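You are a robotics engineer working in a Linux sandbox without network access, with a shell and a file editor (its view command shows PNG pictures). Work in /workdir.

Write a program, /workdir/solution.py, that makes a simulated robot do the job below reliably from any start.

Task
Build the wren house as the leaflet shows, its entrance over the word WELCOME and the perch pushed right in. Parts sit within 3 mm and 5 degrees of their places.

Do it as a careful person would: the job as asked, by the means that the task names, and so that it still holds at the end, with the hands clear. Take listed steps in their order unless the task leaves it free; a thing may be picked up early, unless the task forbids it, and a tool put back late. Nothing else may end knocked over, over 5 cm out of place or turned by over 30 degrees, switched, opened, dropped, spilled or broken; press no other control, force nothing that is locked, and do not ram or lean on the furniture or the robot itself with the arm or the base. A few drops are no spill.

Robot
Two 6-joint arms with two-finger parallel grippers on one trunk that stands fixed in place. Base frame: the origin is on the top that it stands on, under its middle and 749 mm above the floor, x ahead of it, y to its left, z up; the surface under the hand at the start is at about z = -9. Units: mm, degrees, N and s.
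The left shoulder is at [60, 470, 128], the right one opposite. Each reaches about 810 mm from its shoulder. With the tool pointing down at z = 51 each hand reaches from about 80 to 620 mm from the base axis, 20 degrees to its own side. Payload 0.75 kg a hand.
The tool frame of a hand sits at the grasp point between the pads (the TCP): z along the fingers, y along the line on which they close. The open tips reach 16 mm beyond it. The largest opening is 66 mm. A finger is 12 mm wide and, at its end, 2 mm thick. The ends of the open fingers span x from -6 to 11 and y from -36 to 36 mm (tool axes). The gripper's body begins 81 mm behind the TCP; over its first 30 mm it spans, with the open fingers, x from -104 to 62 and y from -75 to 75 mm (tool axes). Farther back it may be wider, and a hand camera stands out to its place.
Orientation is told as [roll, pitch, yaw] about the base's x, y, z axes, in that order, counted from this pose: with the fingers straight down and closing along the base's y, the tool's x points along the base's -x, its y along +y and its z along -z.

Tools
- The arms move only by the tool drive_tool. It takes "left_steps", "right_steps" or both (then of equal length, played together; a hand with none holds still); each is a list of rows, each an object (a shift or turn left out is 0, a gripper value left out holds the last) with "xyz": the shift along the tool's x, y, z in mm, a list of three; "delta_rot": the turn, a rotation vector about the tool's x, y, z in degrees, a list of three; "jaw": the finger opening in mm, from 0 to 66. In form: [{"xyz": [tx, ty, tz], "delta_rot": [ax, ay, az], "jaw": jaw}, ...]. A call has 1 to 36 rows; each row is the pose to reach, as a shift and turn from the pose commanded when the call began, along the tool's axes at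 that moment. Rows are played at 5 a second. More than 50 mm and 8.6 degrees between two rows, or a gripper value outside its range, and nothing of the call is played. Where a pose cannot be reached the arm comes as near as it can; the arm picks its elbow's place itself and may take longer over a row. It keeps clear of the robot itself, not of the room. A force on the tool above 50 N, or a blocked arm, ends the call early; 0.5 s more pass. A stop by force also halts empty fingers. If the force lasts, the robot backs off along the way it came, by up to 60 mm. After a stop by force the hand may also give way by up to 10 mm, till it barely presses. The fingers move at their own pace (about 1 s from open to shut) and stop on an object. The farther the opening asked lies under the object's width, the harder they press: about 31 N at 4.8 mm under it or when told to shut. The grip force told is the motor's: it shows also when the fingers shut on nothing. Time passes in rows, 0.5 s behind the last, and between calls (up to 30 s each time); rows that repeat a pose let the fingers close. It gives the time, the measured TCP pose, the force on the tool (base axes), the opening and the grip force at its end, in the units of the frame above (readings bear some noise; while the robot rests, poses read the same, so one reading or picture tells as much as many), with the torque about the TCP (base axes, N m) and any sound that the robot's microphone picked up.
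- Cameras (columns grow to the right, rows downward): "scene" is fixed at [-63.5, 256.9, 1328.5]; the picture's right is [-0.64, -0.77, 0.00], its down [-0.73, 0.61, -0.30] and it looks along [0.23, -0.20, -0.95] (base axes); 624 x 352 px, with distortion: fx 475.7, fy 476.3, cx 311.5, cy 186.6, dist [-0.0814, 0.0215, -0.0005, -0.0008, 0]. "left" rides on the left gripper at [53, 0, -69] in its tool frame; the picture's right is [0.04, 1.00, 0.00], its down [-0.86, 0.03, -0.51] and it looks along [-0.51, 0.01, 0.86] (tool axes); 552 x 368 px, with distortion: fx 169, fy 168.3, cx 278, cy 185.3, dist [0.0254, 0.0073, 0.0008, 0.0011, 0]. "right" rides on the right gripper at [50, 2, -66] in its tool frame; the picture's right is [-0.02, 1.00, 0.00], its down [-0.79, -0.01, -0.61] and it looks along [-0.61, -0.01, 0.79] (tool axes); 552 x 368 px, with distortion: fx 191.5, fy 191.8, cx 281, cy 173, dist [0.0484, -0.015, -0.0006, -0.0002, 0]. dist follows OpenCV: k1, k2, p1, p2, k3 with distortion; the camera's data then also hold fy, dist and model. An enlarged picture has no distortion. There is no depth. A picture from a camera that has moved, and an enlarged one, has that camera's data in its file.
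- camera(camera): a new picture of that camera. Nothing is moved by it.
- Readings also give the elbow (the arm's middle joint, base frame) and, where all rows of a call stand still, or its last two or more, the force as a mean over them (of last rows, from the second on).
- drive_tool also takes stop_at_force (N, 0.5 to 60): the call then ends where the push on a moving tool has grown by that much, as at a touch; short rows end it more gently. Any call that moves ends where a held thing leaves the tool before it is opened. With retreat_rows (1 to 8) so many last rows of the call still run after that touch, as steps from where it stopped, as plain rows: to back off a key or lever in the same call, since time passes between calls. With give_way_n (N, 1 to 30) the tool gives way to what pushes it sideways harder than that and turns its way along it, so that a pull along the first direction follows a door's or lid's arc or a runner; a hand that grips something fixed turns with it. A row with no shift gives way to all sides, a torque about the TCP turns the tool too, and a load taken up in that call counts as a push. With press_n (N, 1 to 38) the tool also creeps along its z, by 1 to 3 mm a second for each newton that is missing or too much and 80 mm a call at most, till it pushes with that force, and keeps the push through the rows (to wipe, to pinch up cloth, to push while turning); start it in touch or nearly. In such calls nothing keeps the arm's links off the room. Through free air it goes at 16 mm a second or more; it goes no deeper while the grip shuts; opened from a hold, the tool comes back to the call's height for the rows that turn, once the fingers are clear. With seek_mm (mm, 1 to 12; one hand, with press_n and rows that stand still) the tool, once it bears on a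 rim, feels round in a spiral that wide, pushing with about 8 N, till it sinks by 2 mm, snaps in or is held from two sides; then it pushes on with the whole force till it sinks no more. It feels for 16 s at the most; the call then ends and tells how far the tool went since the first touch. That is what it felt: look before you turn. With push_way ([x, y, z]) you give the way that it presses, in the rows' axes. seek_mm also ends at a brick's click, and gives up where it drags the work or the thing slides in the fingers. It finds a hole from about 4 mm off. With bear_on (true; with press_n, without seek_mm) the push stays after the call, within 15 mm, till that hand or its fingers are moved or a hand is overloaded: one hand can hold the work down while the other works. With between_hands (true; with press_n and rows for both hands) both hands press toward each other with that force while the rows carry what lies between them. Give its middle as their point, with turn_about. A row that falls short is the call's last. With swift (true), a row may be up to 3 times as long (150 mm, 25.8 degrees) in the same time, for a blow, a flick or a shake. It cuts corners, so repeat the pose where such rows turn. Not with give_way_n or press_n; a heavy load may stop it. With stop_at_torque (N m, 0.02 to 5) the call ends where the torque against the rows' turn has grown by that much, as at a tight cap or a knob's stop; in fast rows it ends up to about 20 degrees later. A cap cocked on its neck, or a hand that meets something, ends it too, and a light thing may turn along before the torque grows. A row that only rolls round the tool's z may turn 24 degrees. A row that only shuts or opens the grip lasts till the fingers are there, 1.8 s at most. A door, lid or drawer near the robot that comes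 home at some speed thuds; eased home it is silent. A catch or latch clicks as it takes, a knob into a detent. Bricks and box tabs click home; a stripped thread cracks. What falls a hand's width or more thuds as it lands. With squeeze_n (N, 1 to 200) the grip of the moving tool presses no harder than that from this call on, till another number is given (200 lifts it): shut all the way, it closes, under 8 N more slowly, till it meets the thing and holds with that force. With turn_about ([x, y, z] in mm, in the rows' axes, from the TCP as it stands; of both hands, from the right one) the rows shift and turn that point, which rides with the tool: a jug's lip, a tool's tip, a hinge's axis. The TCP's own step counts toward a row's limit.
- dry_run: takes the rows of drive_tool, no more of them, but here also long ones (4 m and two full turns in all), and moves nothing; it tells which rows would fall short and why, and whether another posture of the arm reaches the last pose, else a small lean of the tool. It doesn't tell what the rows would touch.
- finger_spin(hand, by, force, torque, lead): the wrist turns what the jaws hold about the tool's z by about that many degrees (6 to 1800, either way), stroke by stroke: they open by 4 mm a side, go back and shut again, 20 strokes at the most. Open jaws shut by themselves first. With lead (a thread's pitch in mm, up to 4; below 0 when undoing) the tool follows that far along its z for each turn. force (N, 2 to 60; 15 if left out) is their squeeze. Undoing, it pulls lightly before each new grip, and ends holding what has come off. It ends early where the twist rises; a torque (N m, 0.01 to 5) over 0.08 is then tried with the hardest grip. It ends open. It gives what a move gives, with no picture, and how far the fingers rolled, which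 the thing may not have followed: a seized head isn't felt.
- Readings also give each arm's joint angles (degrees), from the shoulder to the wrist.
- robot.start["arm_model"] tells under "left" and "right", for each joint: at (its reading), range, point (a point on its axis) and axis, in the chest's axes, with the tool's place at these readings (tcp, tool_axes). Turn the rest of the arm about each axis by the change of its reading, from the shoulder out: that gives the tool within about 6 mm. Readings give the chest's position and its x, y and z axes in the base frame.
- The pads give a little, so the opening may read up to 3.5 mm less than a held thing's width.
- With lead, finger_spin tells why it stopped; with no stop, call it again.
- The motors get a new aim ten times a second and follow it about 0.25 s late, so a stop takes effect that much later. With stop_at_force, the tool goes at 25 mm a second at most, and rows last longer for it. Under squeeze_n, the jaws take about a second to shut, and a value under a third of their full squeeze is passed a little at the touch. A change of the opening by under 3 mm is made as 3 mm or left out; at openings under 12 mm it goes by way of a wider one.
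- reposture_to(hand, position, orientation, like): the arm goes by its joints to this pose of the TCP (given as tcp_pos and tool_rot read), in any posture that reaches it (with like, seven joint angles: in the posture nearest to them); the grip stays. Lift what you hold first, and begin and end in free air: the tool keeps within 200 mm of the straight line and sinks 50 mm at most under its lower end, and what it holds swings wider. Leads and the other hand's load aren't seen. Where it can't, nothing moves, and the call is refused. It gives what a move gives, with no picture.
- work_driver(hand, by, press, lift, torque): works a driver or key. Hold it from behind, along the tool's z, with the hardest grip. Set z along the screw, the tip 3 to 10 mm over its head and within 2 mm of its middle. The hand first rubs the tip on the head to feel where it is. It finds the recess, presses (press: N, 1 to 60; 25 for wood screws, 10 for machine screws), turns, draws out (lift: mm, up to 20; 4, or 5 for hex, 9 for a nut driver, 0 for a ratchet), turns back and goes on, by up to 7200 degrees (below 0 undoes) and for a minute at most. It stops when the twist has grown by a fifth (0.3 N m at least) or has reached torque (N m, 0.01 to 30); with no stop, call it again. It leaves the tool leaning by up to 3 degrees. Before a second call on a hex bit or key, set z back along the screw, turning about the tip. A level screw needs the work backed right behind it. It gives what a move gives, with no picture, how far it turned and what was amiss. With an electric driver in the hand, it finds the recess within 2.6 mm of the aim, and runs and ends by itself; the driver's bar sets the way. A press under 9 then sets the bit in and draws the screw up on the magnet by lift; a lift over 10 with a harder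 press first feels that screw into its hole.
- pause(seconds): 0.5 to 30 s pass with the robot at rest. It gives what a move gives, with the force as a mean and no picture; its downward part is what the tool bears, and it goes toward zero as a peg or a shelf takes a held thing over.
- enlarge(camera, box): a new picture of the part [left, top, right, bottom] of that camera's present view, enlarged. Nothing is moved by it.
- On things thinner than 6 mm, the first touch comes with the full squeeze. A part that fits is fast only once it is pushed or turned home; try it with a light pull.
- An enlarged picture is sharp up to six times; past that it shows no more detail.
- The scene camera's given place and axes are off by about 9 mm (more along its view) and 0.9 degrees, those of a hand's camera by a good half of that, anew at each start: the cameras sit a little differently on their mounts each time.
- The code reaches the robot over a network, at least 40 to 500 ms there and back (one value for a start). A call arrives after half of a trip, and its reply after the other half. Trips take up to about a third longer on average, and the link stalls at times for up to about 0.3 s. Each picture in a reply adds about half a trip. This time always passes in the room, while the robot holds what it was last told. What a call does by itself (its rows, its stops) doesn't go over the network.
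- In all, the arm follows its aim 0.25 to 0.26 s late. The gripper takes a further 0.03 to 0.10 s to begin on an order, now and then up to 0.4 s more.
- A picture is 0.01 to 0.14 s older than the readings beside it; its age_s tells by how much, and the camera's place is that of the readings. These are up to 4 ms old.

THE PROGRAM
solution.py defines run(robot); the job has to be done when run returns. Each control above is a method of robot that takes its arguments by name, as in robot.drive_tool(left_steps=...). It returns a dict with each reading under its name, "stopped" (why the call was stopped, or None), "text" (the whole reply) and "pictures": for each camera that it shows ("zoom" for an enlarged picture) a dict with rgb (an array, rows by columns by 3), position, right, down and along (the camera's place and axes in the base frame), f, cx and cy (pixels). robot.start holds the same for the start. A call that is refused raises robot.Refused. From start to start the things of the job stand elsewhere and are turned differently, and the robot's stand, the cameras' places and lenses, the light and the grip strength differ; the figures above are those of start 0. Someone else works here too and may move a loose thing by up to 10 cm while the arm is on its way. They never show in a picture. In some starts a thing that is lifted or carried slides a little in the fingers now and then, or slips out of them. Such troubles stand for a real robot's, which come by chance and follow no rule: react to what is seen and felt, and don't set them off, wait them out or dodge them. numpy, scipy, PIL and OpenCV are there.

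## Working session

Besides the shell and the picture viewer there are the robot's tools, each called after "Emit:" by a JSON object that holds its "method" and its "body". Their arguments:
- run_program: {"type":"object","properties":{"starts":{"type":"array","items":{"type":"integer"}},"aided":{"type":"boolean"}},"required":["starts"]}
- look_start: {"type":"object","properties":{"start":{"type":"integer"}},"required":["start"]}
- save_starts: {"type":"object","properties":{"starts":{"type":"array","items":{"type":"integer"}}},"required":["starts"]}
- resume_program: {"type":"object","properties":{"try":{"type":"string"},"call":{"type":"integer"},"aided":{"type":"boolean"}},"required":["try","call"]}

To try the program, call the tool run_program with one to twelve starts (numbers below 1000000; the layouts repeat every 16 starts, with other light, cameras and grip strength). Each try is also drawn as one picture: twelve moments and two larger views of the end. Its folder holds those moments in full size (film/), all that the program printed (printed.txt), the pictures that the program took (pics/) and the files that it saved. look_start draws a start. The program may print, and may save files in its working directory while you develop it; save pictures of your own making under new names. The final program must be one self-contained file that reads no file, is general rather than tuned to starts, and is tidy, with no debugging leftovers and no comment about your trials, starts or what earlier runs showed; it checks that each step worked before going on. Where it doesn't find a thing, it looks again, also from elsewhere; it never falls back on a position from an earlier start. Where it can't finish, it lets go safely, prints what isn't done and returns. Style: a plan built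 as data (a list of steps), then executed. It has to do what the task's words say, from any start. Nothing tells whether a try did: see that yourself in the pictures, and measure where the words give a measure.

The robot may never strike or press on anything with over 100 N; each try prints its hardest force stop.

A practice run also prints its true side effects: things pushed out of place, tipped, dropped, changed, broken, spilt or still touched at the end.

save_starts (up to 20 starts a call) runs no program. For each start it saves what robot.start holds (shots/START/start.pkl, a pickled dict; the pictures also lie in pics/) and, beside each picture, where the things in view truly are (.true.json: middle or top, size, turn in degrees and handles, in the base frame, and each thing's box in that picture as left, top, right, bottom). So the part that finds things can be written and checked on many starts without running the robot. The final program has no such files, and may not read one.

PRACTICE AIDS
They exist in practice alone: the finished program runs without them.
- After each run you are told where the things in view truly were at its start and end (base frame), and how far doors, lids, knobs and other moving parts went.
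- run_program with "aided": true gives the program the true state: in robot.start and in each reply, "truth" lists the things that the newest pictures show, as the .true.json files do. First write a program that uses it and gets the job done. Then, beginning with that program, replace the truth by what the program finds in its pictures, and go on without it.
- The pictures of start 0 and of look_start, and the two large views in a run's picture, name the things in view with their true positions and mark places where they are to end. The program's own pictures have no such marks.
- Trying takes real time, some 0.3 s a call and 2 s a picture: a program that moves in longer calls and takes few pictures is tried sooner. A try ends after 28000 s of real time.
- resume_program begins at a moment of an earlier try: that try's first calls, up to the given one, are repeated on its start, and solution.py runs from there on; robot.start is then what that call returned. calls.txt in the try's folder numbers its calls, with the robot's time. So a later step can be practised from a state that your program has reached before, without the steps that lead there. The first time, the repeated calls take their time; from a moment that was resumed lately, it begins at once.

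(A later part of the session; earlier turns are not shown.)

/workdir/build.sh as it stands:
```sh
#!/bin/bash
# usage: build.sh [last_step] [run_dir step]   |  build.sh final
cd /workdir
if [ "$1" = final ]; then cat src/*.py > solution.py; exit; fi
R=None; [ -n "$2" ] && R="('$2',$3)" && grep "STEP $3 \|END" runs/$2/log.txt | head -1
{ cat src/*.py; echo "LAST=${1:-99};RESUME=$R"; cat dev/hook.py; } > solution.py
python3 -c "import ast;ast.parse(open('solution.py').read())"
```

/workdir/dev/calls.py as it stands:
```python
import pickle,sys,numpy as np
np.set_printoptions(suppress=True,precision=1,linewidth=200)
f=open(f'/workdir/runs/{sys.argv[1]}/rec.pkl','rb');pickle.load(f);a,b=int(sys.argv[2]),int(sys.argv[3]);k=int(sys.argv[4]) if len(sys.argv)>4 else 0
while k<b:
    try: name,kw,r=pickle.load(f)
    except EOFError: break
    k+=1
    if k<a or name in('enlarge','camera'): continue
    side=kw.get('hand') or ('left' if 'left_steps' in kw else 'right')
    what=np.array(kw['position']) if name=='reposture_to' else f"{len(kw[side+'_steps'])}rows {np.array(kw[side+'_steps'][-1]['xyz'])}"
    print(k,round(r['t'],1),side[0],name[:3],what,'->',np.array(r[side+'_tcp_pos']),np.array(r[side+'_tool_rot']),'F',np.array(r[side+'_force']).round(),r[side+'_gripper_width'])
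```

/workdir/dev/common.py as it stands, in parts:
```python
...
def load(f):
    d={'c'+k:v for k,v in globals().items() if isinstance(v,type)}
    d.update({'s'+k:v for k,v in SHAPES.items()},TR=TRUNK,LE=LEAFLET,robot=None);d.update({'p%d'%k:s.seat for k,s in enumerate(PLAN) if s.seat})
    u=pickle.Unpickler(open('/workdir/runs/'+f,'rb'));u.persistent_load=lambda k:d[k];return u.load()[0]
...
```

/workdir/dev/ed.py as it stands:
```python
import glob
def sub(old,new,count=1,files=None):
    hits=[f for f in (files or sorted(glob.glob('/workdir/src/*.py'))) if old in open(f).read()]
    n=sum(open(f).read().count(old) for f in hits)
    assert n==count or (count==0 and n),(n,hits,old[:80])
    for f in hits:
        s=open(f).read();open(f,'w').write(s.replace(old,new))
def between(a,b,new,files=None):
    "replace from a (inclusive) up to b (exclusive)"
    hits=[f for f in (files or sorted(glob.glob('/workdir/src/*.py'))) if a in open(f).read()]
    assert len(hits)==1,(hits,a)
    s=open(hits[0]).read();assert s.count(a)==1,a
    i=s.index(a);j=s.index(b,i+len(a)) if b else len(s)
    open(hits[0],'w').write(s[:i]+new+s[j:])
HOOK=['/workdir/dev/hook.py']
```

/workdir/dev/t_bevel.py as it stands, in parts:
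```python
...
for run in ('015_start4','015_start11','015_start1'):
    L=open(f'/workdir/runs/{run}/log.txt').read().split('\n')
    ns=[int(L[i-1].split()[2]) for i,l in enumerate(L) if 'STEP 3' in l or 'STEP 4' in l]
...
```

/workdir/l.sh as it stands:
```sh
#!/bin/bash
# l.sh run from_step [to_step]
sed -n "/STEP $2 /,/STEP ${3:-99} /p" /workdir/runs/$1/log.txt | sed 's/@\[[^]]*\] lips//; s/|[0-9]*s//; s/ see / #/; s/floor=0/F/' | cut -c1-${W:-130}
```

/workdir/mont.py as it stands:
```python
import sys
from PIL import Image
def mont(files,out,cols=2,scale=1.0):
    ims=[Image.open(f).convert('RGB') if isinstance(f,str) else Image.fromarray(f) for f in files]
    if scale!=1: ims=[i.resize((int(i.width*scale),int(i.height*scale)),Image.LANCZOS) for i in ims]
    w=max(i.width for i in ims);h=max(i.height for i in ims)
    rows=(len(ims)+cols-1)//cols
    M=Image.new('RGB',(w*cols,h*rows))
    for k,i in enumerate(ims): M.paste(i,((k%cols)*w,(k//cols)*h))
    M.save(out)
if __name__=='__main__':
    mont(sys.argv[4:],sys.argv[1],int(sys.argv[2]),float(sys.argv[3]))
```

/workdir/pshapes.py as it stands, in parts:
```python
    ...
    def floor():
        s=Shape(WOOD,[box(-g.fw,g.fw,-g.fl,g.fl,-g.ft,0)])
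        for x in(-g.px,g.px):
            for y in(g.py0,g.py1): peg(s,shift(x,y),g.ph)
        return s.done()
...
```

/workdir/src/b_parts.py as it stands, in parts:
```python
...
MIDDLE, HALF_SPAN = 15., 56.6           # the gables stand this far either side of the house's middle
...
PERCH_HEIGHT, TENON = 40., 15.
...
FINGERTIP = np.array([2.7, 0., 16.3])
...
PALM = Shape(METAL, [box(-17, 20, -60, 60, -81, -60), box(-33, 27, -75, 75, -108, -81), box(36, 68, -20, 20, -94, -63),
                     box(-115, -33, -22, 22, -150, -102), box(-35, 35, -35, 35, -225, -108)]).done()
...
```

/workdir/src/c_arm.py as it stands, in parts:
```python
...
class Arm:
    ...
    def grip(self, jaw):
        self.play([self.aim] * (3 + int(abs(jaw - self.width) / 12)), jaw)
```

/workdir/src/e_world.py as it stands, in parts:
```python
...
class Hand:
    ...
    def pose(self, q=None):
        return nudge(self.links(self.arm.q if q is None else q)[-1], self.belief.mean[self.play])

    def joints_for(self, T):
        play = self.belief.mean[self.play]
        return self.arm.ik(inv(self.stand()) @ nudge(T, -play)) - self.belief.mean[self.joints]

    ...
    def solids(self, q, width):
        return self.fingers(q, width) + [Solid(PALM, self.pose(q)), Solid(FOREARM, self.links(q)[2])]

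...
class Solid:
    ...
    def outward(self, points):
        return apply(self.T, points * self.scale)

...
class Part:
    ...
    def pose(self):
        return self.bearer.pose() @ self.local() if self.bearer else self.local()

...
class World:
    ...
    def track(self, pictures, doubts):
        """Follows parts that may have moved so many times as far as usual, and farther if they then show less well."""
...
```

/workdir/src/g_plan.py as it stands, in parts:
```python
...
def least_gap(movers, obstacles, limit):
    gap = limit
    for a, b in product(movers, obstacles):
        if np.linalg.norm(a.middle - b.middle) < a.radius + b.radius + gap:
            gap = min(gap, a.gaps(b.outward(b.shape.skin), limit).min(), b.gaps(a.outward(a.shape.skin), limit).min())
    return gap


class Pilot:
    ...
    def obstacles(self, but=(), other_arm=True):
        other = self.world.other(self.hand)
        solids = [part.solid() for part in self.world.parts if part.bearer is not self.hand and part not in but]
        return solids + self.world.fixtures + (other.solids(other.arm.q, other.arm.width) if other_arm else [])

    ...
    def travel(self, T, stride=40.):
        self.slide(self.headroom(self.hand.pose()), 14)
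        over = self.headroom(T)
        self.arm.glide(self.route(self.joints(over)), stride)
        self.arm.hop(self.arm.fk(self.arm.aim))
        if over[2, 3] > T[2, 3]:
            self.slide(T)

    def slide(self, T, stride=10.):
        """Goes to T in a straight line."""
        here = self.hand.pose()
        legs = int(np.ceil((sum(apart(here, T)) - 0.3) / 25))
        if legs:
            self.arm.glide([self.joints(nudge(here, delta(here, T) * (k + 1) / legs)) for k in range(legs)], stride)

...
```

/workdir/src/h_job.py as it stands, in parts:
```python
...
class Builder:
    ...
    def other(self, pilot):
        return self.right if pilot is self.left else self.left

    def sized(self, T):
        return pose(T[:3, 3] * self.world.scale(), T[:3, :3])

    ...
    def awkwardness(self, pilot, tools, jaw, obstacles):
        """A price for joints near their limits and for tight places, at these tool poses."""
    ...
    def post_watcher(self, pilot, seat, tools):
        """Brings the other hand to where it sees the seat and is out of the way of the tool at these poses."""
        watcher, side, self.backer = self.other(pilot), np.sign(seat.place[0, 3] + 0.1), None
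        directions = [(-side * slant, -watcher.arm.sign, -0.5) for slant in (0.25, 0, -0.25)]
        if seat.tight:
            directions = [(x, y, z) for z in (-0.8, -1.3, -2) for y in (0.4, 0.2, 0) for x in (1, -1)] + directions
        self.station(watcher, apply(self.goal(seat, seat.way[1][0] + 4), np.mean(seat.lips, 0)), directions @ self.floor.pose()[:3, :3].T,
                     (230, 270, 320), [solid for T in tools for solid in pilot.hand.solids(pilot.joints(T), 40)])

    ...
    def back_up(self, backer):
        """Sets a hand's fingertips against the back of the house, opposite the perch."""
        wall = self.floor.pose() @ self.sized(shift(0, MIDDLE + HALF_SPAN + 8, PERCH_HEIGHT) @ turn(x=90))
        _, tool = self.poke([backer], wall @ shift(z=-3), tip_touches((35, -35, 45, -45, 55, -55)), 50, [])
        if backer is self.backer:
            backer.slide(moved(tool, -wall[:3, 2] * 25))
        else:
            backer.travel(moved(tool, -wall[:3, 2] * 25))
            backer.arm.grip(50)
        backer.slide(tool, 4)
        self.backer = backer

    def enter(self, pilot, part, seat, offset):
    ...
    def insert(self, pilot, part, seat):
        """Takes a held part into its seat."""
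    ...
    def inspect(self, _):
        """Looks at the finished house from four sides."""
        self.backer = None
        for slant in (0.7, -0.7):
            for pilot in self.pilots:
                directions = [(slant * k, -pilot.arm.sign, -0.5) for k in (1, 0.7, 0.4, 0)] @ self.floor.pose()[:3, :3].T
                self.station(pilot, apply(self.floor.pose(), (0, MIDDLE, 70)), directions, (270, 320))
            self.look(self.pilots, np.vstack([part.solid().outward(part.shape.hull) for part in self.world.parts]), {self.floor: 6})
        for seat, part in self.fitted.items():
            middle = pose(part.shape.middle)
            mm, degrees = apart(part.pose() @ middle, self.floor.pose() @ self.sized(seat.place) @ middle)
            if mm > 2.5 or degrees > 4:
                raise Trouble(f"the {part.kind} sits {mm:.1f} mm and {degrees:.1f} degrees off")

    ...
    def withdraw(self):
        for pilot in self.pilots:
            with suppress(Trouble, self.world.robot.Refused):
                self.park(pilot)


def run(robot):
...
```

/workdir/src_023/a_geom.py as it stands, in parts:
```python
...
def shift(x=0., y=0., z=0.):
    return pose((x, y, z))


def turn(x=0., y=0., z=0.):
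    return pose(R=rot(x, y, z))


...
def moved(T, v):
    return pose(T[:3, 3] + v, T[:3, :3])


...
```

```bash
cd /workdir/dev && cat > /tmp/e3.py <<'E'
import sys;sys.path.insert(0,'/workdir/dev')
from ed import *
sub('''        watcher, side, self.backer = self.other(pilot), np.sign(seat.place[0, 3] + 0.1), None
''','''        self.stand_down()
        watcher, side = self.other(pilot), np.sign(seat.place[0, 3] + 0.1)
''')
sub('''        if backer is self.backer:
            backer.slide(moved(tool, -wall[:3, 2] * 25))
        else:
            backer.travel(moved(tool, -wall[:3, 2] * 25))
            backer.arm.grip(50)
        backer.slide(tool, 4)
        self.backer = backer
''','''        self.stand_down()
        backer.travel(moved(tool, -wall[:3, 2] * 30))
        backer.arm.grip(50)
        backer.slide(tool, 4)
        self.backer = backer

    def stand_down(self):
        backer, self.backer = self.backer, None
        if backer:
            backer.slide(moved(backer.hand.pose(), self.floor.pose()[:3, 1] * 35))
''')
sub('''four sides."""
        self.backer = None
''','''four sides."""
        self.stand_down()
''')
sub('''            with suppress(Trouble, self.world.robot.Refused):
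                self.park''','''            with suppress(Trouble, self.world.robot.Refused):
                self.stand_down()
                self.park''')
E
python3 /tmp/e3.py; cat > /tmp/t.py <<'E'
from common import *
b=load('023_start11/state14.pkl');p=b.left
wall = b.floor.pose() @ b.sized(shift(0, MIDDLE + HALF_SPAN + 8, PERCH_HEIGHT) @ turn(x=90))@shift(z=-3)
obs=p.obstacles([],False);print(b.floor.pose()[:3,3],b.world.table)
R=[]
for roll in range(0,360,30):
  for lean in (0,15,25,35,45,55):
    T=wall@turn(z=roll)@turn(y=lean)@pose(-FINGERTIP)
    for T in (T,wall@turn(z=roll)@turn(y=-lean)@pose(-FINGERTIP)):
      q=p.hand.joints_for(T);s=p.hand.solids(q,50)
      R.append((round(b.awkwardness(p,[T],50,obs),1),roll,lean,T[:3,2].round(1),T[:3,0].round(1),q.round(),round(least_gap(s[:2],obs,30)),round(least_gap(s[2:],obs,30)),round(s[2].outward(PALM.hull)[:,2].min()-b.world.table)))
for r in sorted(R,key=lambda r:r[0])[:10]: print(*r)
E
PYTHONPATH=. python3 /tmp/t.py
```

```text
Traceback (most recent call last):
  File "/tmp/t.py", line 1, in <module>
    from common import *
  File "/workdir/dev/common.py", line 5, in <module>
    for _f in sorted(glob.glob('/workdir/src/*.py')): exec(compile(open(_f).read(),_f,'exec'))
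                                                      ~~~~^^^^^^^^^^^^^^^^^^^^^^^^^^^^^^^^^^^^
  File "/workdir/src/a_geom.py", line 6, in <module>
    import cv2
ModuleNotFoundError: No module named 'cv2'
```

```bash
cd /workdir/dev && echo $PYTHONPATH; grep -c stand_down ../src/h_job.py; cp /tmp/t.py t.py && python3 t.py
```

```text
5
[254.28   1.15  13.37] -4.362525086686782
6.9 270 25 [-0.  -0.9 -0.4] [-0.   0.4 -0.9] [ -44.   13.  137. -117.   47.  145.] 1 30 32
8.3 270 35 [-0.  -0.8 -0.6] [-0.   0.6 -0.8] [ -47.    8.  134. -102.   35.  127.] 0 27 50
8.4 240 35 [-0.3 -0.8 -0.5] [-0.4  0.6 -0.7] [-39.  17. 124. -84.  55.  93.] 0 28 41
10.3 90 35 [-0.  -0.8 -0.6] [ 0.  -0.6  0.8] [ -47.    9.  134. -103.   35.  -52.] 0 13 29
10.5 240 45 [-0.4 -0.7 -0.6] [-0.4  0.7 -0.6] [-41.  17. 117. -68.  56.  77.] 0 19 56
10.7 300 35 [ 0.3 -0.8 -0.5] [ 0.4  0.6 -0.7] [ -58.    7.  142. -157.   30. -164.] 1 28 41
10.8 240 25 [-0.2 -0.9 -0.4] [-0.5  0.4 -0.8] [ -38.   19.  130. -100.   59.  109.] 1 30 26
10.9 270 45 [-0.  -0.7 -0.7] [-0.   0.7 -0.7] [-50.   6. 128. -75.  28.  98.] 0 19 68
12.2 60 45 [-0.4 -0.7 -0.6] [ 0.4 -0.7  0.6] [ -40.   17.  118.  -68.   55. -101.] 0 9 47
13.0 240 55 [-0.4 -0.6 -0.7] [-0.3  0.8 -0.5] [-43.  19. 109. -54.  59.  64.] -1 11 72
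```

```bash
cd /workdir && sed -i 's/tip_touches((35, -35, 45, -45, 55, -55))/tip_touches((27, -27, 35, -35, 45, -45))/' src/h_job.py && ./build.sh && (nohup sh -c 'for i in $(seq 1 120); do free -m | sed -n 2p; ps -eo rss,pcpu,comm --sort=-rss | sed -n 2,3p | tr "\n" " "; echo; sleep 10; done' > /tmp/mem.log 2>&1 &)
```

```text
(no output)
```

Emit:
{"method": "run_program", "body": {"starts": [2,3,5,6,8,9]}}

```text
start 2: the program ran to its end; ended at 438 s after 389 calls; force stops 0; side effects: wren side1 is still touched; picture: runs/024_start2/film.png
truly, at the start (base frame, mm): wren house floor middle [369.0, -56.0, 8.0], turned -84.0 degrees; entrance gable middle [349.0, 233.0, 63.0], turned 97.0 degrees; plain gable middle [414.0, 241.0, 63.0], turned -83.0 degrees; side board middle [271.0, 289.0, 20.0], turned 97.0 degrees; side board middle [286.0, 160.0, 20.0], turned 97.0 degrees; side board middle [210.0, 282.0, 20.0], turned -83.0 degrees; side board middle [225.0, 153.0, 20.0], turned -83.0 degrees; roof slat middle [428.0, -175.0, 13.0], turned 88.0 degrees; roof slat middle [436.0, -256.0, 13.0], turned -85.0 degrees; roof slat middle [459.0, -321.0, 13.0], turned 101.0 degrees; roof slat middle [467.0, -383.0, 13.0], turned 98.0 degrees; ridge beam middle [274.0, -282.0, 22.0], turned 96.0 degrees; chimney pot middle [334.0, -294.0, 19.0], turned -141.0 degrees; perch middle [318.0, -397.0, 7.0], turned 95.0 degrees; wall rack middle [313.0, 229.0, 2.0], turned -83.0 degrees; wren house leaflet middle [608.0, -8.0, 125.0], turned -83.0 degrees
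truly, at the end (base frame, mm): wren house floor middle [259.0, -27.0, 8.0], turned 1.0 degrees; entrance gable middle [260.0, -68.0, 73.0], turned 1.0 degrees; plain gable middle [258.0, 45.0, 73.0], turned -179.0 degrees; side board middle [270.0, 289.0, 20.0], turned 97.0 degrees; side board middle [276.0, 500.0, 203.0], turned 0.0 degrees; side board middle [314.0, -10.0, 31.0], turned 91.0 degrees; side board middle [225.0, 153.0, 20.0], turned -83.0 degrees; roof slat middle [428.0, -175.0, 13.0], turned 88.0 degrees; roof slat middle [436.0, -256.0, 13.0], turned -85.0 degrees; roof slat middle [459.0, -321.0, 13.0], turned 101.0 degrees; roof slat middle [467.0, -383.0, 13.0], turned 98.0 degrees; ridge beam middle [274.0, -282.0, 22.0], turned 96.0 degrees; chimney pot middle [334.0, -294.0, 19.0], turned -141.0 degrees; perch middle [318.0, -397.0, 7.0], turned 95.0 degrees; roof rack middle [381.0, -297.0, 0.0], turned -80.0 degrees; wall rack middle [313.0, 229.0, 2.0], turned -83.0 degrees
FAILED step 5 a place is out of the left hand's reach

start 3: the program ran to its end; ended at 1394 s after 1093 calls; force stops 0; side effects: none; picture: runs/024_start3/film.png
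truly, at the start (base frame, mm): wren house floor middle [308.0, 5.0, 7.0], turned -87.0 degrees; entrance gable middle [341.0, 277.0, 63.0], turned 93.0 degrees; plain gable middle [409.0, 281.0, 63.0], turned -87.0 degrees; side board middle [264.0, 340.0, 19.0], turned 93.0 degrees; side board middle [343.0, 183.0, 19.0], turned 10.0 degrees; side board middle [202.0, 336.0, 19.0], turned -87.0 degrees; side board middle [209.0, 203.0, 19.0], turned -87.0 degrees; roof slat middle [392.0, -138.0, 10.0], turned 93.0 degrees; roof slat middle [396.0, -200.0, 10.0], turned 94.0 degrees; roof slat middle [399.0, -262.0, 10.0], turned 94.0 degrees; roof slat middle [403.0, -324.0, 10.0], turned 91.0 degrees; ridge beam middle [227.0, -221.0, 20.0], turned 86.0 degrees; chimney pot middle [284.0, -250.0, 17.0], turned -125.0 degrees; perch middle [274.0, -328.0, 4.0], turned 92.0 degrees; roof rack middle [338.0, -235.0, -2.0], turned -86.0 degrees; wren house leaflet middle [583.0, 20.0, 123.0], turned -87.0 degrees
truly, at the end (base frame, mm): wren house floor middle [301.0, 46.0, 7.0], turned 14.0 degrees; entrance gable middle [312.0, 5.0, 73.0], turned 14.0 degrees; plain gable middle [282.0, 117.0, 73.0], turned -166.0 degrees; side board middle [242.0, 47.0, 30.0], turned 104.0 degrees; side board middle [351.0, 75.0, 72.0], turned 104.0 degrees; side board middle [242.0, 47.0, 72.0], turned 104.0 degrees; side board middle [351.0, 75.0, 30.0], turned -76.0 degrees; roof slat middle [326.0, 68.0, 127.0], turned 15.0 degrees; roof slat middle [233.0, 45.0, 103.0], turned -165.0 degrees; roof slat middle [267.0, 53.0, 127.0], turned -165.0 degrees; roof slat middle [360.0, 77.0, 103.0], turned 15.0 degrees; ridge beam middle [297.0, 61.0, 143.0], turned 105.0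 degrees; chimney pot middle [296.0, 60.0, 171.0], turned -54.0 degrees; perch middle [319.0, -18.0, 52.0], turned 19.0 degrees; wall rack middle [305.0, 290.0, 1.0], turned -85.0 degrees; roof rack middle [338.0, -235.0, -2.0], turned -86.0 degrees
FAILED step 15 the board sits 4.1 mm and 0.8 degrees off

start 5: the program ran to its end; ended at 1439 s after 1135 calls; force stops 0; side effects: none; picture: runs/024_start5/film.png
truly, at the start (base frame, mm): wren house floor middle [383.0, -80.0, 7.0], turned -110.0 degrees; entrance gable middle [432.0, 215.0, 57.0], turned 85.0 degrees; plain gable middle [493.0, 210.0, 57.0], turned -95.0 degrees; side board middle [371.0, 281.0, 18.0], turned 85.0 degrees; side board middle [398.0, 233.0, 18.0], turned -95.0 degrees; side board middle [314.0, 285.0, 18.0], turned -95.0 degrees; side board middle [156.0, 174.0, 10.0], turned 15.0 degrees; roof slat middle [413.0, -222.0, 11.0], turned 93.0 degrees; roof slat middle [415.0, -285.0, 11.0], turned 85.0 degrees; roof slat middle [406.0, -343.0, 11.0], turned 90.0 degrees; roof slat middle [433.0, -412.0, 11.0], turned 84.0 degrees; ridge beam middle [245.0, -281.0, 19.0], turned 77.0 degrees; chimney pot middle [300.0, -254.0, 16.0], turned 8.0 degrees; perch middle [259.0, -400.0, 5.0], turned 85.0 degrees; roof rack middle [360.0, -321.0, -1.0], turned -95.0 degrees; wall rack middle [399.0, 218.0, 1.0], turned -95.0 degrees
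truly, at the end (base frame, mm): wren house floor middle [257.0, -5.0, 7.0], turned 0.0 degrees; entrance gable middle [257.0, -44.0, 67.0], turned 0.0 degrees; plain gable middle [258.0, 63.0, 67.0], turned -180.0 degrees; roof slat middle [198.0, 10.0, 93.0], turned 0.0 degrees; roof slat middle [285.0, 9.0, 116.0], turned 180.0 degrees; roof slat middle [230.0, 10.0, 116.0], turned 0.0 degrees; roof slat middle [317.0, 10.0, 93.0], turned 0.0 degrees; ridge beam middle [258.0, 10.0, 130.0], turned 90.0 degrees; chimney pot middle [300.0, -254.0, 16.0], turned 8.0 degrees; perch middle [259.0, -400.0, 5.0], turned 85.0 degrees; roof rack middle [360.0, -321.0, -1.0], turned -95.0 degrees; wall rack middle [399.0, 218.0, 1.0], turned -95.0 degrees
FAILED step 12 the slat is lost

start 6: the program ran to its end; ended at 1664 s after 1045 calls; force stops 0; side effects: none; picture: runs/024_start6/film.png
truly, at the start (base frame, mm): wren house floor middle [395.0, 16.0, 12.0], turned -169.0 degrees; entrance gable middle [458.0, 302.0, 66.0], turned 91.0 degrees; plain gable middle [393.0, 301.0, 66.0], turned 90.0 degrees; side board middle [344.0, 316.0, 24.0], turned -88.0 degrees; side board middle [324.0, 237.0, 24.0], turned 90.0 degrees; side board middle [262.0, 364.0, 24.0], turned -90.0 degrees; side board middle [264.0, 236.0, 24.0], turned -90.0 degrees; roof slat middle [430.0, -155.0, 17.0], turned 93.0 degrees; roof slat middle [430.0, -215.0, 17.0], turned 90.0 degrees; roof slat middle [422.0, -287.0, 17.0], turned 77.0 degrees; roof slat middle [430.0, -351.0, 17.0], turned 73.0 degrees; ridge beam middle [254.0, -209.0, 25.0], turned 98.0 degrees; chimney pot middle [288.0, -142.0, 22.0], turned -49.0 degrees; perch middle [274.0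, -328.0, 10.0], turned -93.0 degrees; roof rack middle [366.0, -244.0, 4.0], turned -90.0 degrees; wall rack middle [358.0, 301.0, 6.0], turned -90.0 degrees
truly, at the end (base frame, mm): wren house floor middle [278.0, 24.0, 12.0], turned 5.0 degrees; entrance gable middle [281.0, -16.0, 76.0], turned 5.0 degrees; plain gable middle [271.0, 94.0, 76.0], turned -175.0 degrees; side board middle [223.0, 34.0, 34.0], turned 95.0 degrees; side board middle [330.0, 44.0, 34.0], turned -85.0 degrees; side board middle [223.0, 34.0, 75.0], turned 95.0 degrees; side board middle [330.0, 44.0, 75.0], turned -85.0 degrees; roof slat middle [247.0, 36.0, 128.0], turned -175.0 degrees; roof slat middle [305.0, 42.0, 128.0], turned -175.0 degrees; roof slat middle [214.0, 33.0, 104.0], turned -175.0 degrees; roof slat middle [339.0, 44.0, 104.0], turned 5.0 degrees; ridge beam middle [276.0, 39.0, 143.0], turned 95.0 degrees; chimney pot middle [276.0, 39.0, 170.0], turned -39.0 degrees; perch middle [284.0, -38.0, 56.0], turned 7.0 degrees; wall rack middle [358.0, 301.0, 6.0], turned -90.0 degrees; roof rack middle [366.0, -244.0, 4.0], turned -90.0 degrees

start 8: the program ran to its end; ended at 1621 s after 1277 calls; force stops 0; side effects: none; picture: runs/024_start8/film.png
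truly, at the start (base frame, mm): wren house floor middle [437.0, -15.0, 8.0], turned 176.0 degrees; entrance gable middle [384.0, 269.0, 59.0], turned 95.0 degrees; plain gable middle [446.0, 275.0, 59.0], turned -85.0 degrees; side board middle [313.0, 324.0, 19.0], turned 95.0 degrees; side board middle [324.0, 203.0, 19.0], turned 95.0 degrees; side board middle [256.0, 319.0, 19.0], turned -85.0 degrees; side board middle [267.0, 198.0, 19.0], turned -85.0 degrees; roof slat middle [454.0, -168.0, 14.0], turned 98.0 degrees; roof slat middle [469.0, -222.0, 14.0], turned 101.0 degrees; roof slat middle [478.0, -302.0, 14.0], turned 88.0 degrees; roof slat middle [474.0, -383.0, 14.0], turned -76.0 degrees; ridge beam middle [255.0, -252.0, 13.0], turned 95.0 degrees; chimney pot middle [349.0, -193.0, 18.0], turned 50.0 degrees; perch middle [325.0, -353.0, 7.0], turned 83.0 degrees; roof rack middle [408.0, -271.0, 1.0], turned -83.0 degrees; wall rack middle [351.0, 266.0, 2.0], turned -85.0 degrees
truly, at the end (base frame, mm): wren house floor middle [299.0, 19.0, 8.0], turned 12.0 degrees; entrance gable middle [307.0, -19.0, 68.0], turned 12.0 degrees; plain gable middle [286.0, 85.0, 68.0], turned -168.0 degrees; side board middle [246.0, 23.0, 29.0], turned 102.0 degrees; side board middle [347.0, 43.0, 29.0], turned 102.0 degrees; side board middle [246.0, 23.0, 67.0], turned 102.0 degrees; side board middle [347.0, 43.0, 67.0], turned 102.0 degrees; roof slat middle [269.0, 27.0, 117.0], turned -168.0 degrees; roof slat middle [324.0, 38.0, 117.0], turned -168.0 degrees; roof slat middle [238.0, 21.0, 95.0], turned -168.0 degrees; roof slat middle [355.0, 45.0, 95.0], turned -168.0 degrees; ridge beam middle [296.0, 33.0, 131.0], turned 102.0 degrees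; chimney pot middle [296.0, 33.0, 157.0], turned 122.0 degrees; perch middle [323.0, -45.0, 47.0], turned 39.0 degrees; wall rack middle [351.0, 266.0, 2.0], turned -85.0 degrees; roof rack middle [408.0, -269.0, 1.0], turned -84.0 degrees
FAILED step 15 the perch sits 11.6 mm and 15.4 degrees off

start 9: the program ran to its end; ended at 1318 s after 1027 calls; force stops 0; side effects: none; picture: runs/024_start9/film.png
truly, at the start (base frame, mm): wren house floor middle [371.0, 48.0, 8.0], turned 82.0 degrees; entrance gable middle [373.0, 283.0, 66.0], turned 85.0 degrees; plain gable middle [443.0, 277.0, 66.0], turned -95.0 degrees; side board middle [304.0, 358.0, 21.0], turned 85.0 degrees; side board middle [292.0, 221.0, 21.0], turned 85.0 degrees; side board middle [239.0, 364.0, 21.0], turned -95.0 degrees; side board middle [228.0, 226.0, 21.0], turned -95.0 degrees; roof slat middle [379.0, -141.0, 13.0], turned 88.0 degrees; roof slat middle [359.0, -215.0, 13.0], turned 86.0 degrees; roof slat middle [340.0, -300.0, 13.0], turned 84.0 degrees; roof slat middle [336.0, -371.0, 13.0], turned 90.0 degrees; ridge beam middle [164.0, -210.0, 22.0], turned -94.0 degrees; chimney pot middle [249.0, -131.0, 19.0], turned -43.0 degrees; perch middle [181.0, -338.0, 6.0], turned -104.0 degrees; roof rack middle [295.0, -252.0, -1.0], turned -95.0 degrees; wren house leaflet middle [577.0, -5.0, 124.0], turned -95.0 degrees
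truly, at the end (base frame, mm): wren house floor middle [257.0, 19.0, 8.0], turned 0.0 degrees; entrance gable middle [258.0, -25.0, 77.0], turned 0.0 degrees; plain gable middle [257.0, 96.0, 77.0], turned -180.0 degrees; side board middle [199.0, 35.0, 32.0], turned -90.0 degrees; side board middle [316.0, 36.0, 75.0], turned -90.0 degrees; roof slat middle [289.0, 35.0, 133.0], turned -180.0 degrees; roof slat middle [226.0, 35.0, 133.0], turned 0.0 degrees; roof slat middle [325.0, 36.0, 107.0], turned -180.0 degrees; roof slat middle [190.0, 36.0, 107.0], turned 0.0 degrees; ridge beam middle [257.0, 36.0, 149.0], turned -90.0 degrees; chimney pot middle [257.0, 37.0, 178.0], turned -100.0 degrees; perch middle [181.0, -338.0, 6.0], turned -104.0 degrees; wall rack middle [336.0, 286.0, 2.0], turned -95.0 degrees; roof rack middle [295.0, -252.0, -1.0], turned -95.0 degrees
FAILED step 14 the fingers missed the perch
```

```bash
cd /workdir
cat > s.sh <<'E'
#!/bin/bash
# s.sh run_prefix : compact events per start
for d in /workdir/runs/$1*; do python3 - $d <<'P'
import sys,re
out=[];last=None
for l in open(sys.argv[1]+'/log.txt'):
    w=l.split()
    if len(w)<2: continue
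    k=w[1];s=None
    if k=='STEP': s='|'+w[2]
    elif k=='enter': s='X'
    elif k=='tamp': s='T'
    elif k=='urge': s='u'
    elif k=='see' and w[3].startswith('W'): s='w'
    elif k in('TROUBLE','STOPPED','SOUND','REFUSED','slow'): s='['+' '.join(w[1:])[:60].replace('TROUBLE ','')+']'
    elif k=='OFF': s=' OFF '+' '.join(a+b for a,b in zip(w[2::2],w[3::2]) if float(b.split('/')[0])>1.3 or float(b.split('/')[1])>1.5)
    if s and (s!=last or len(s)==1): out.append(s)
    last=s or last
print(sys.argv[1].split('start')[1]+':',re.sub(r'(\|\d+)+(?=\|)','',''.join(out)))
P
done
E
chmod +x s.sh; ./s.sh 024; sort -k3 -n -r /tmp/mem.log | grep Mem | head -1; grep -v Mem /tmp/mem.log | sort -n -r | head -1
```

```text
2: |1w[the right hand finds no place to look from][the floor had been moved]|5uwX[a place is out of the left hand's reach]
3: |14uuuTuTuT[the perch won't go home]uTuTwuT[the perch won't go home]uTuTuT|15[the perch sits 1.9 mm and 6.1 degrees off][the board sits 3.5 mm and 0.7 degrees off][the board sits 4.2 mm and 0.8 degrees off][the board sits 4.1 mm and 0.8 degrees off]
5: |3w|5w|8wXuX|12w[STOPPED stopped (right hand): the held thing left the tool; ][the right arm stopped: stopped (right hand): the hel][the left hand finds no place to look from][the slat is lost][the left hand finds no place to look from][the slat is lost][the left hand finds no place to look from][the slat is lost][the left hand finds no place to look from][the slat is lost]
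6: |0[not found: entrance gable]|3w|7u|14wwwwuuuTuTuT|15 OFF boa0.6/1.9 pot1.4/0.3 per1.4/3.3
8: |3w|4w|7uXuu|8XXXuX|10[STOPPED stopped in row 18 (right hand): the held thing left ][the right arm stopped: stopped in row 18 (right hand][the left hand finds no place to look from]|12w|14wwuXuuuuTuTwuTw[the perch won't go home]wuTwuTw|15[the perch sits 12.3 mm and 11.1 degrees off][the perch sits 12.0 mm and 13.4 degrees off][the perch sits 11.7 mm and 14.8 degrees off][the perch sits 11.6 mm and 15.2 degrees off][the perch sits 11.6 mm and 15.4 degrees off]
9: |3ww|7wwT|8XX|14ww[REFUSED reposture_to it found no way there; nothing moved]w[the fingers missed the perch]ww[REFUSED reposture_to it found no way there; nothing moved]w[the fingers missed the perch]ww[REFUSED reposture_to it found no way there; nothing moved][the fingers missed the perch]ww[REFUSED reposture_to it found no way there; nothing moved][the fingers missed the perch]ww[REFUSED reposture_to it found no way there; nothing moved]w[the fingers missed the perch]
Mem:            3983        2796         920          13         503        1186
463676 11.7 python3.13 460900 9.9 python3.13 
```

```bash
cd /workdir && for s in 3 6 8; do W=110 ./l.sh 024_start$s 14 15 | sed 's/perch=//' | grep -v "@" | sed 's/ d\[.*//' | head -34; done
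```

```text
706 STEP 14 perch, pushed right in real 1033 cpu 122
706 grasp right 5.3 jaw 33 tip [  0.    1.  -27.2] z [0.  0.8 0.6] q [ 54.  10. 120.  46.  29. 108.]
721 grip 11.4
728 #137 F.89 0.87  [0.2 1.5 41.5] ang [0.2 0.2 -0. ]
731 #138 F.87 0.86  [-0.5 1.6 26.6] ang [-0.1 0.1 0.4]
737 #139 F.81 0.84  [-0.5 2. 26.2] ang [-0.3 -0.1 0.2]
745 #140 F.87 0.82  [0.3 0.1 19.4] ang [-0.3 -0.1 0.1]
749 #141 F.79 0.79  [0.4 -0.4 14. ] ang [0.3 -0. -0.1]
761 urge 1
763 #142 F.89 0.82  [0.4 -0.1 11.6] ang [1.4 0.5 -0.5]
777 #143 F.87 0.77  [0.4 -0.5 9.9] ang [1.6 0.4 -0.3]
789 urge 1
791 #144 F.88 0.77  [0.3 -0.9 9. ] ang [1.2 0.3 -0.1]
796 #145 F.80 0.94  [0. 0.7 9.6] ang [-3.3 -0.2 -0. ]
806 grip 0.0
819 urge 3.0
821 tamp
823 #146 F.86 0.84  [-0.6 0.2 5.8] ang [-3.3 -4.5 0. ]
831 grip 0.0
844 urge 4.5
846 tamp
848 #147 F.80 0.88  [-0.5 0.3 5.7] ang [-4.1 -2.7 -0. ]
856 grip 0.0
869 urge 6.0
871 tamp
873 #148 F.75 0.81  [-0.6 0.4 3. ] ang [-4.4 -4.4 -0. ]
873 TROUBLE the perch won't go home
875 #149 F.74 0.78  [-0.7 0.3 3.5] ang [-4.5 -4.5 0. ]
884 grip 0.0
897 urge 3.0
899 tamp
901 #150 F.75 0.79  [0.1 1.1 1.4] ang [-4.6 -4.1 -0. ]
909 grip 0.0
922 urge 4.5
838 STEP 14 perch, pushed right in real 1459 cpu 133
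838 grasp right 6.3 jaw 32 tip [  0.    1.  -26.1] z [0.  0.8 0.6] q [ 56.   8. 120.  43.  28. -70.]
851 grip 10.8
858 #138 WF.82 0.79  [0.5 2.5 36.9] ang [0.3 0.4 5.8]
861 #139 F.93 0.81  [0.5 -0.8 23.8] ang [0.3 -0.1 -1.6]
868 #140 F.85 0.75  [0.6 -0.9 24. ] ang [0.4 -0.2 0.6]
876 #141 F.85 0.78  [0. 0. 18.7] ang [-0.1 -0.2 1.2]
880 #142 F.88 0.73  [-0. 0. 19.8] ang [0.1 -0.3 -2.1]
884 #143 F.87 0.73  [-0.4 0. 18.4] ang [0. 0.1 0.9]
890 #144 F.88 0.75  [-0.3 0.2 19.3] ang [-0.1 0.2 0.8]
893 #145 F.84 0.69  [0.5 0. 13.9] ang [0.4 0.3 1.7]
905 urge 1
907 #146 F.86 0.75  [0.2 -0.7 10.9] ang [1.6 0.8 -1.9]
921 #147 F.87 0.76  [0.2 -0.6 9.3] ang [2.8 0. 0.7]
933 urge 1
935 #148 F.86 0.78  [0.2 -0.5 8. ] ang [1.5 0.3 0.2]
940 #149 F.87 0.88  [0.1 -0.2 8.3] ang [1.1 0.1 0.1]
951 grip 0.0
964 urge 3.0
966 tamp
968 #150 F.86 0.82  [-0.6 -0.1 5.9] ang [-0.9 -3.3 0.1]
980 grip 0.0
993 urge 4.5
995 tamp
997 #151 F.86 0.83  [-0.4 0.3 0.9] ang [-2.9 -0.9 -0. ]
1009 grip 0.0
1022 urge 6.0
1024 tamp
1026 #152 F.84 0.83  [0.1 0.5 -0.2] ang [-3. -0.9 -0. ]
1026 STEP 15 look the house over real 2052 cpu 150
894 STEP 14 perch, pushed right in real 1324 cpu 147
894 grasp right 4.9 jaw 31 tip [  0.    1.  -24.7] z [0.  0.8 0.6] q [ 44.  21. 108.  53.  59. 113.]
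905 grip 10.5
912 #167 WF.87 0.82  [1.7 -3.6 34.9] ang [0.7 -0.3 -0.5]
915 #168 F.85 0.82  [-0.6 1. 24.3] ang [-0. 0.2 2.7]
922 #169 WWF.74 0.87  [-0.6 1.2 24.2] ang [-0.3 0.2 1.7]
928 #170 F.79 0.77  [0.5 0.7 17.8] ang [-0.4 -0.2 -0.9]
934 #171 F.80 0.80  [0.4 -0. 18.3] ang [-0.2 -0. -4.2]
942 #172 F.80 0.84  [0.1 0.3 17.4] ang [0.1 -0.1 -0.3]
948 #173 F.76 0.86  [0.3 0.1 17.7] ang [-0.4 -0.2 7.5]
952 #174 F.72 0.84  [1.9 0.7 14.2] ang [-0.6 0.4 8.4]
964 urge 1
966 #175 F.86 0.77  [0.3 0.8 12.4] ang [0.2 0.7 0.1]
966 enter False
970 #176 F.83 0.77  [0.3 0.9 12.8] ang [0. -0.3 0.2]
979 #177 F.85 0.77  [0.3 0.9 12.7] ang [-0. -0.3 0.3]
989 #178 F.82 0.78  [-0.6 1.9 17.5] ang [-2.7 -1.4 -1.1]
995 #179 F.81 0.82  [0.4 0.4 17.7] ang [-0.3 0. 0.5]
999 #180 F.82 0.75  [-0. 0.3 18.3] ang [-0.1 0.1 -0. ]
1003 #181 F.77 0.75  [0.3 0.4 12.9] ang [0. 0.4 0.2]
1015 urge 1
1017 #182 F.80 0.78  [0.4 0.5 12.2] ang [0.8 0.4 -0.4]
1031 #183 F.88 0.75  [0.4 0.6 12. ] ang [1.1 0.2 -0.2]
1043 urge 1
1045 #184 F.87 0.75  [0.4 0.6 11.8] ang [0.3 0.5 -0.2]
1057 urge 2
1059 #185 F.87 0.77  [0.5 0.5 11.7] ang [0.6 1. -0.3]
1064 #186 F.80 0.93  [0.5 -0.2 12.3] ang [-0.4 0.7 -0. ]
1075 grip 0.0
1088 urge 3.0
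1090 tamp
1092 #187 F.88 0.82  [-0.8 -0.4 11. ] ang [0.1 -7.8 0. ]
1104 grip 0.0
1117 urge 4.5
```

```bash
cd /workdir && python3 dev/calls.py 024_start3 830 846; python3 dev/calls.py 024_start8 1104 1120; python3 mont.py pics/a.png 2 0.7 runs/024_start3/v14{5,6}.jpg runs/024_start8/v18{7,8}.jpg
```

```text
830 971.3 r rep [ 274.1 -109.4   50.5] -> [ 269.9 -113.1   44.1] [33.8  0.1  2.7] F [-7. -6.  1.] 10.0
831 972.6 r dri 3rows [0. 0. 0.] -> [ 269.9 -113.5   44.1] [33.6  0.4  3.1] F [-6. -5.  0.] 0.0
832 974.8 r dri 8rows [ 0.6 24.7 16.1] -> [269.5 -84.6  45.6] [33.6  0.3  2.9] F [-6. -8.  1.] 0.0
833 976.2 r dri 4rows [-1.1  5.3  1.4] -> [270.1 -81.   45.6] [33.5  0.3  2.8] F [-6. -9.  3.] 0.0
834 977.3 l dri 3rows [-3.  -1.7 -1.7] -> [261.6 128.8  58.2] [ -0.2 -61.5 -85.2] F [-2.  1. -1.] 50.3
835 978.7 r dri 4rows [-0.7  5.3  1. ] -> [272.5 -79.6  46. ] [33.6  0.1  2.4] F [ -8. -12.   1.] 0.0
836 979.9 l dri 3rows [-2.1 -0.2  0.5] -> [262.4 129.9  58. ] [ -0.8 -61.4 -84.4] F [-1.  4. -3.] 50.3
837 981.2 r dri 4rows [-0.7  5.3  1. ] -> [275.5 -77.3  45.9] [33.7  0.   2. ] F [ -8. -17.   1.] 0.0
838 982.4 l dri 3rows [-2.1 -0.2  0.5] -> [267.1 131.8  58.9] [ -0.9 -61.7 -83.6] F [-1.  9. -2.] 50.3
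839 983.8 r dri 4rows [-0.6  5.4  1. ] -> [278.5 -75.9  45.1] [33.9 -0.4  1.6] F [ -7. -18.   2.] 0.0
840 985.0 l dri 3rows [-2.1 -0.2  0.5] -> [268.8 133.3  58.4] [ -1.4 -61.5 -82.7] F [-0. 13. -3.] 50.3
841 986.6 r dri 5rows [-6.  -9.3 -3.1] -> [280.3 -75.8  46. ] [34.4 -0.4  1.5] F [ 3. -2.  1.] 0.0
842 988.2 l dri 5rows [ 5.6  7.5 -4.4] -> [269.2 133.6  59.9] [ -2.1 -62.  -82. ] F [-6.  7.  2.] 50.3
843 989.6 r dri 4rows [-0.2 -5.   0.5] -> [279.7 -76.6  45. ] [34.  -0.3  1.4] F [-2. -0. -2.] 0.0
844 991.0 l dri 4rows [ 4.1  0.6 -1. ] -> [270.  133.1  59.5] [ -1.5 -61.8 -82.4] F [ 3.  0. -2.] 50.3
845 993.0 r dri 7rows [ 10.1 -30.4 -23.7] -> [ 270.5 -112.3   45.3] [33.8  0.1  2.7] F [ 6.  9. -5.] 0.0
846 995.2 r dri 3rows [0. 0. 0.] -> [ 270.6 -112.2   45.4] [33.9  0.   2.6] F [1. 0. 2.] 10.0
1104 1302.9 r dri 3rows [0. 0. 0.] -> [ 279.7 -127.6   37.6] [31.9  0.9  4.1] F [ 2. -0.  5.] 0.0
1105 1305.1 r dri 8rows [-3.6 29.1 13.1] -> [277.4 -99.8  37.5] [31.7  0.8  4. ] F [-6. -8.  2.] 0.0
1106 1306.5 r dri 4rows [-0.3  5.9  2.4] -> [277.6 -94.3  38.3] [31.8  0.7  4. ] F [-4. -7.  3.] 0.0
1107 1307.9 l dri 4rows [-4.4 -0.6 -2. ] -> [252.1  94.8  48.7] [ -4.8 -59.8 -81.4] F [-2.  3. -2.] 50.4
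1108 1309.4 r dri 4rows [-0.8  6.8  1.6] -> [280.8 -92.4  36.7] [31.7  0.8  3.5] F [ -9. -14.   0.] 0.0
1109 1310.6 l dri 3rows [-2.3 -0.2  0.4] -> [253.6  95.7  49. ] [ -5.4 -59.9 -80.6] F [-0.  3. -1.] 50.4
1110 1312.0 r dri 4rows [-0.7  6.9  1.7] -> [284.4 -90.5  37.2] [31.8  0.4  3.2] F [ -5. -16.   3.] 0.0
1111 1313.2 l dri 3rows [-2.3 -0.2  0.5] -> [257.5  97.2  49.3] [ -5.8 -60.  -79.5] F [-0.  8. -0.] 50.4
1112 1314.7 r dri 4rows [-0.6  7.   1.7] -> [288.8 -88.4  37.8] [31.7  0.2  2. ] F [ -8. -22.   1.] 0.0
1113 1315.9 l dri 3rows [-2.3 -0.2  0.5] -> [260.7  98.7  50.1] [ -5.9 -60.2 -79. ] F [ 0. 12.  2.] 50.4
1114 1318.0 r dri 7rows [ -8.3 -12.8  -5.4] -> [291.3 -89.7  37.8] [31.7  0.4  1.4] F [-0. -3. -2.] 0.0
1115 1319.6 l dri 5rows [ 4.7  9.6 -4.6] -> [259.2  97.7  50.9] [ -6.9 -60.5 -78.1] F [-2.  3. -3.] 50.4
1116 1321.0 r dri 4rows [-0.5 -5.2  0.4] -> [291.  -89.5  37.8] [31.7  0.3  1.4] F [3. 1. 0.] 0.0
1117 1322.4 l dri 4rows [ 4.6  0.5 -1. ] -> [259.9  98.   51. ] [ -6.5 -60.5 -78.5] F [-1.  0. -0.] 50.4
1118 1324.4 r dri 7rows [ 10.8 -33.3 -23.6] -> [ 279.9 -126.6   38.1] [31.9  0.4  4. ] F [ 7.  9. -3.] 0.0
1119 1326.7 r dri 3rows [0. 0. 0.] -> [ 279.8 -126.5   38.3] [32.   0.3  4.2] F [1. 1. 0.] 10.1
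```

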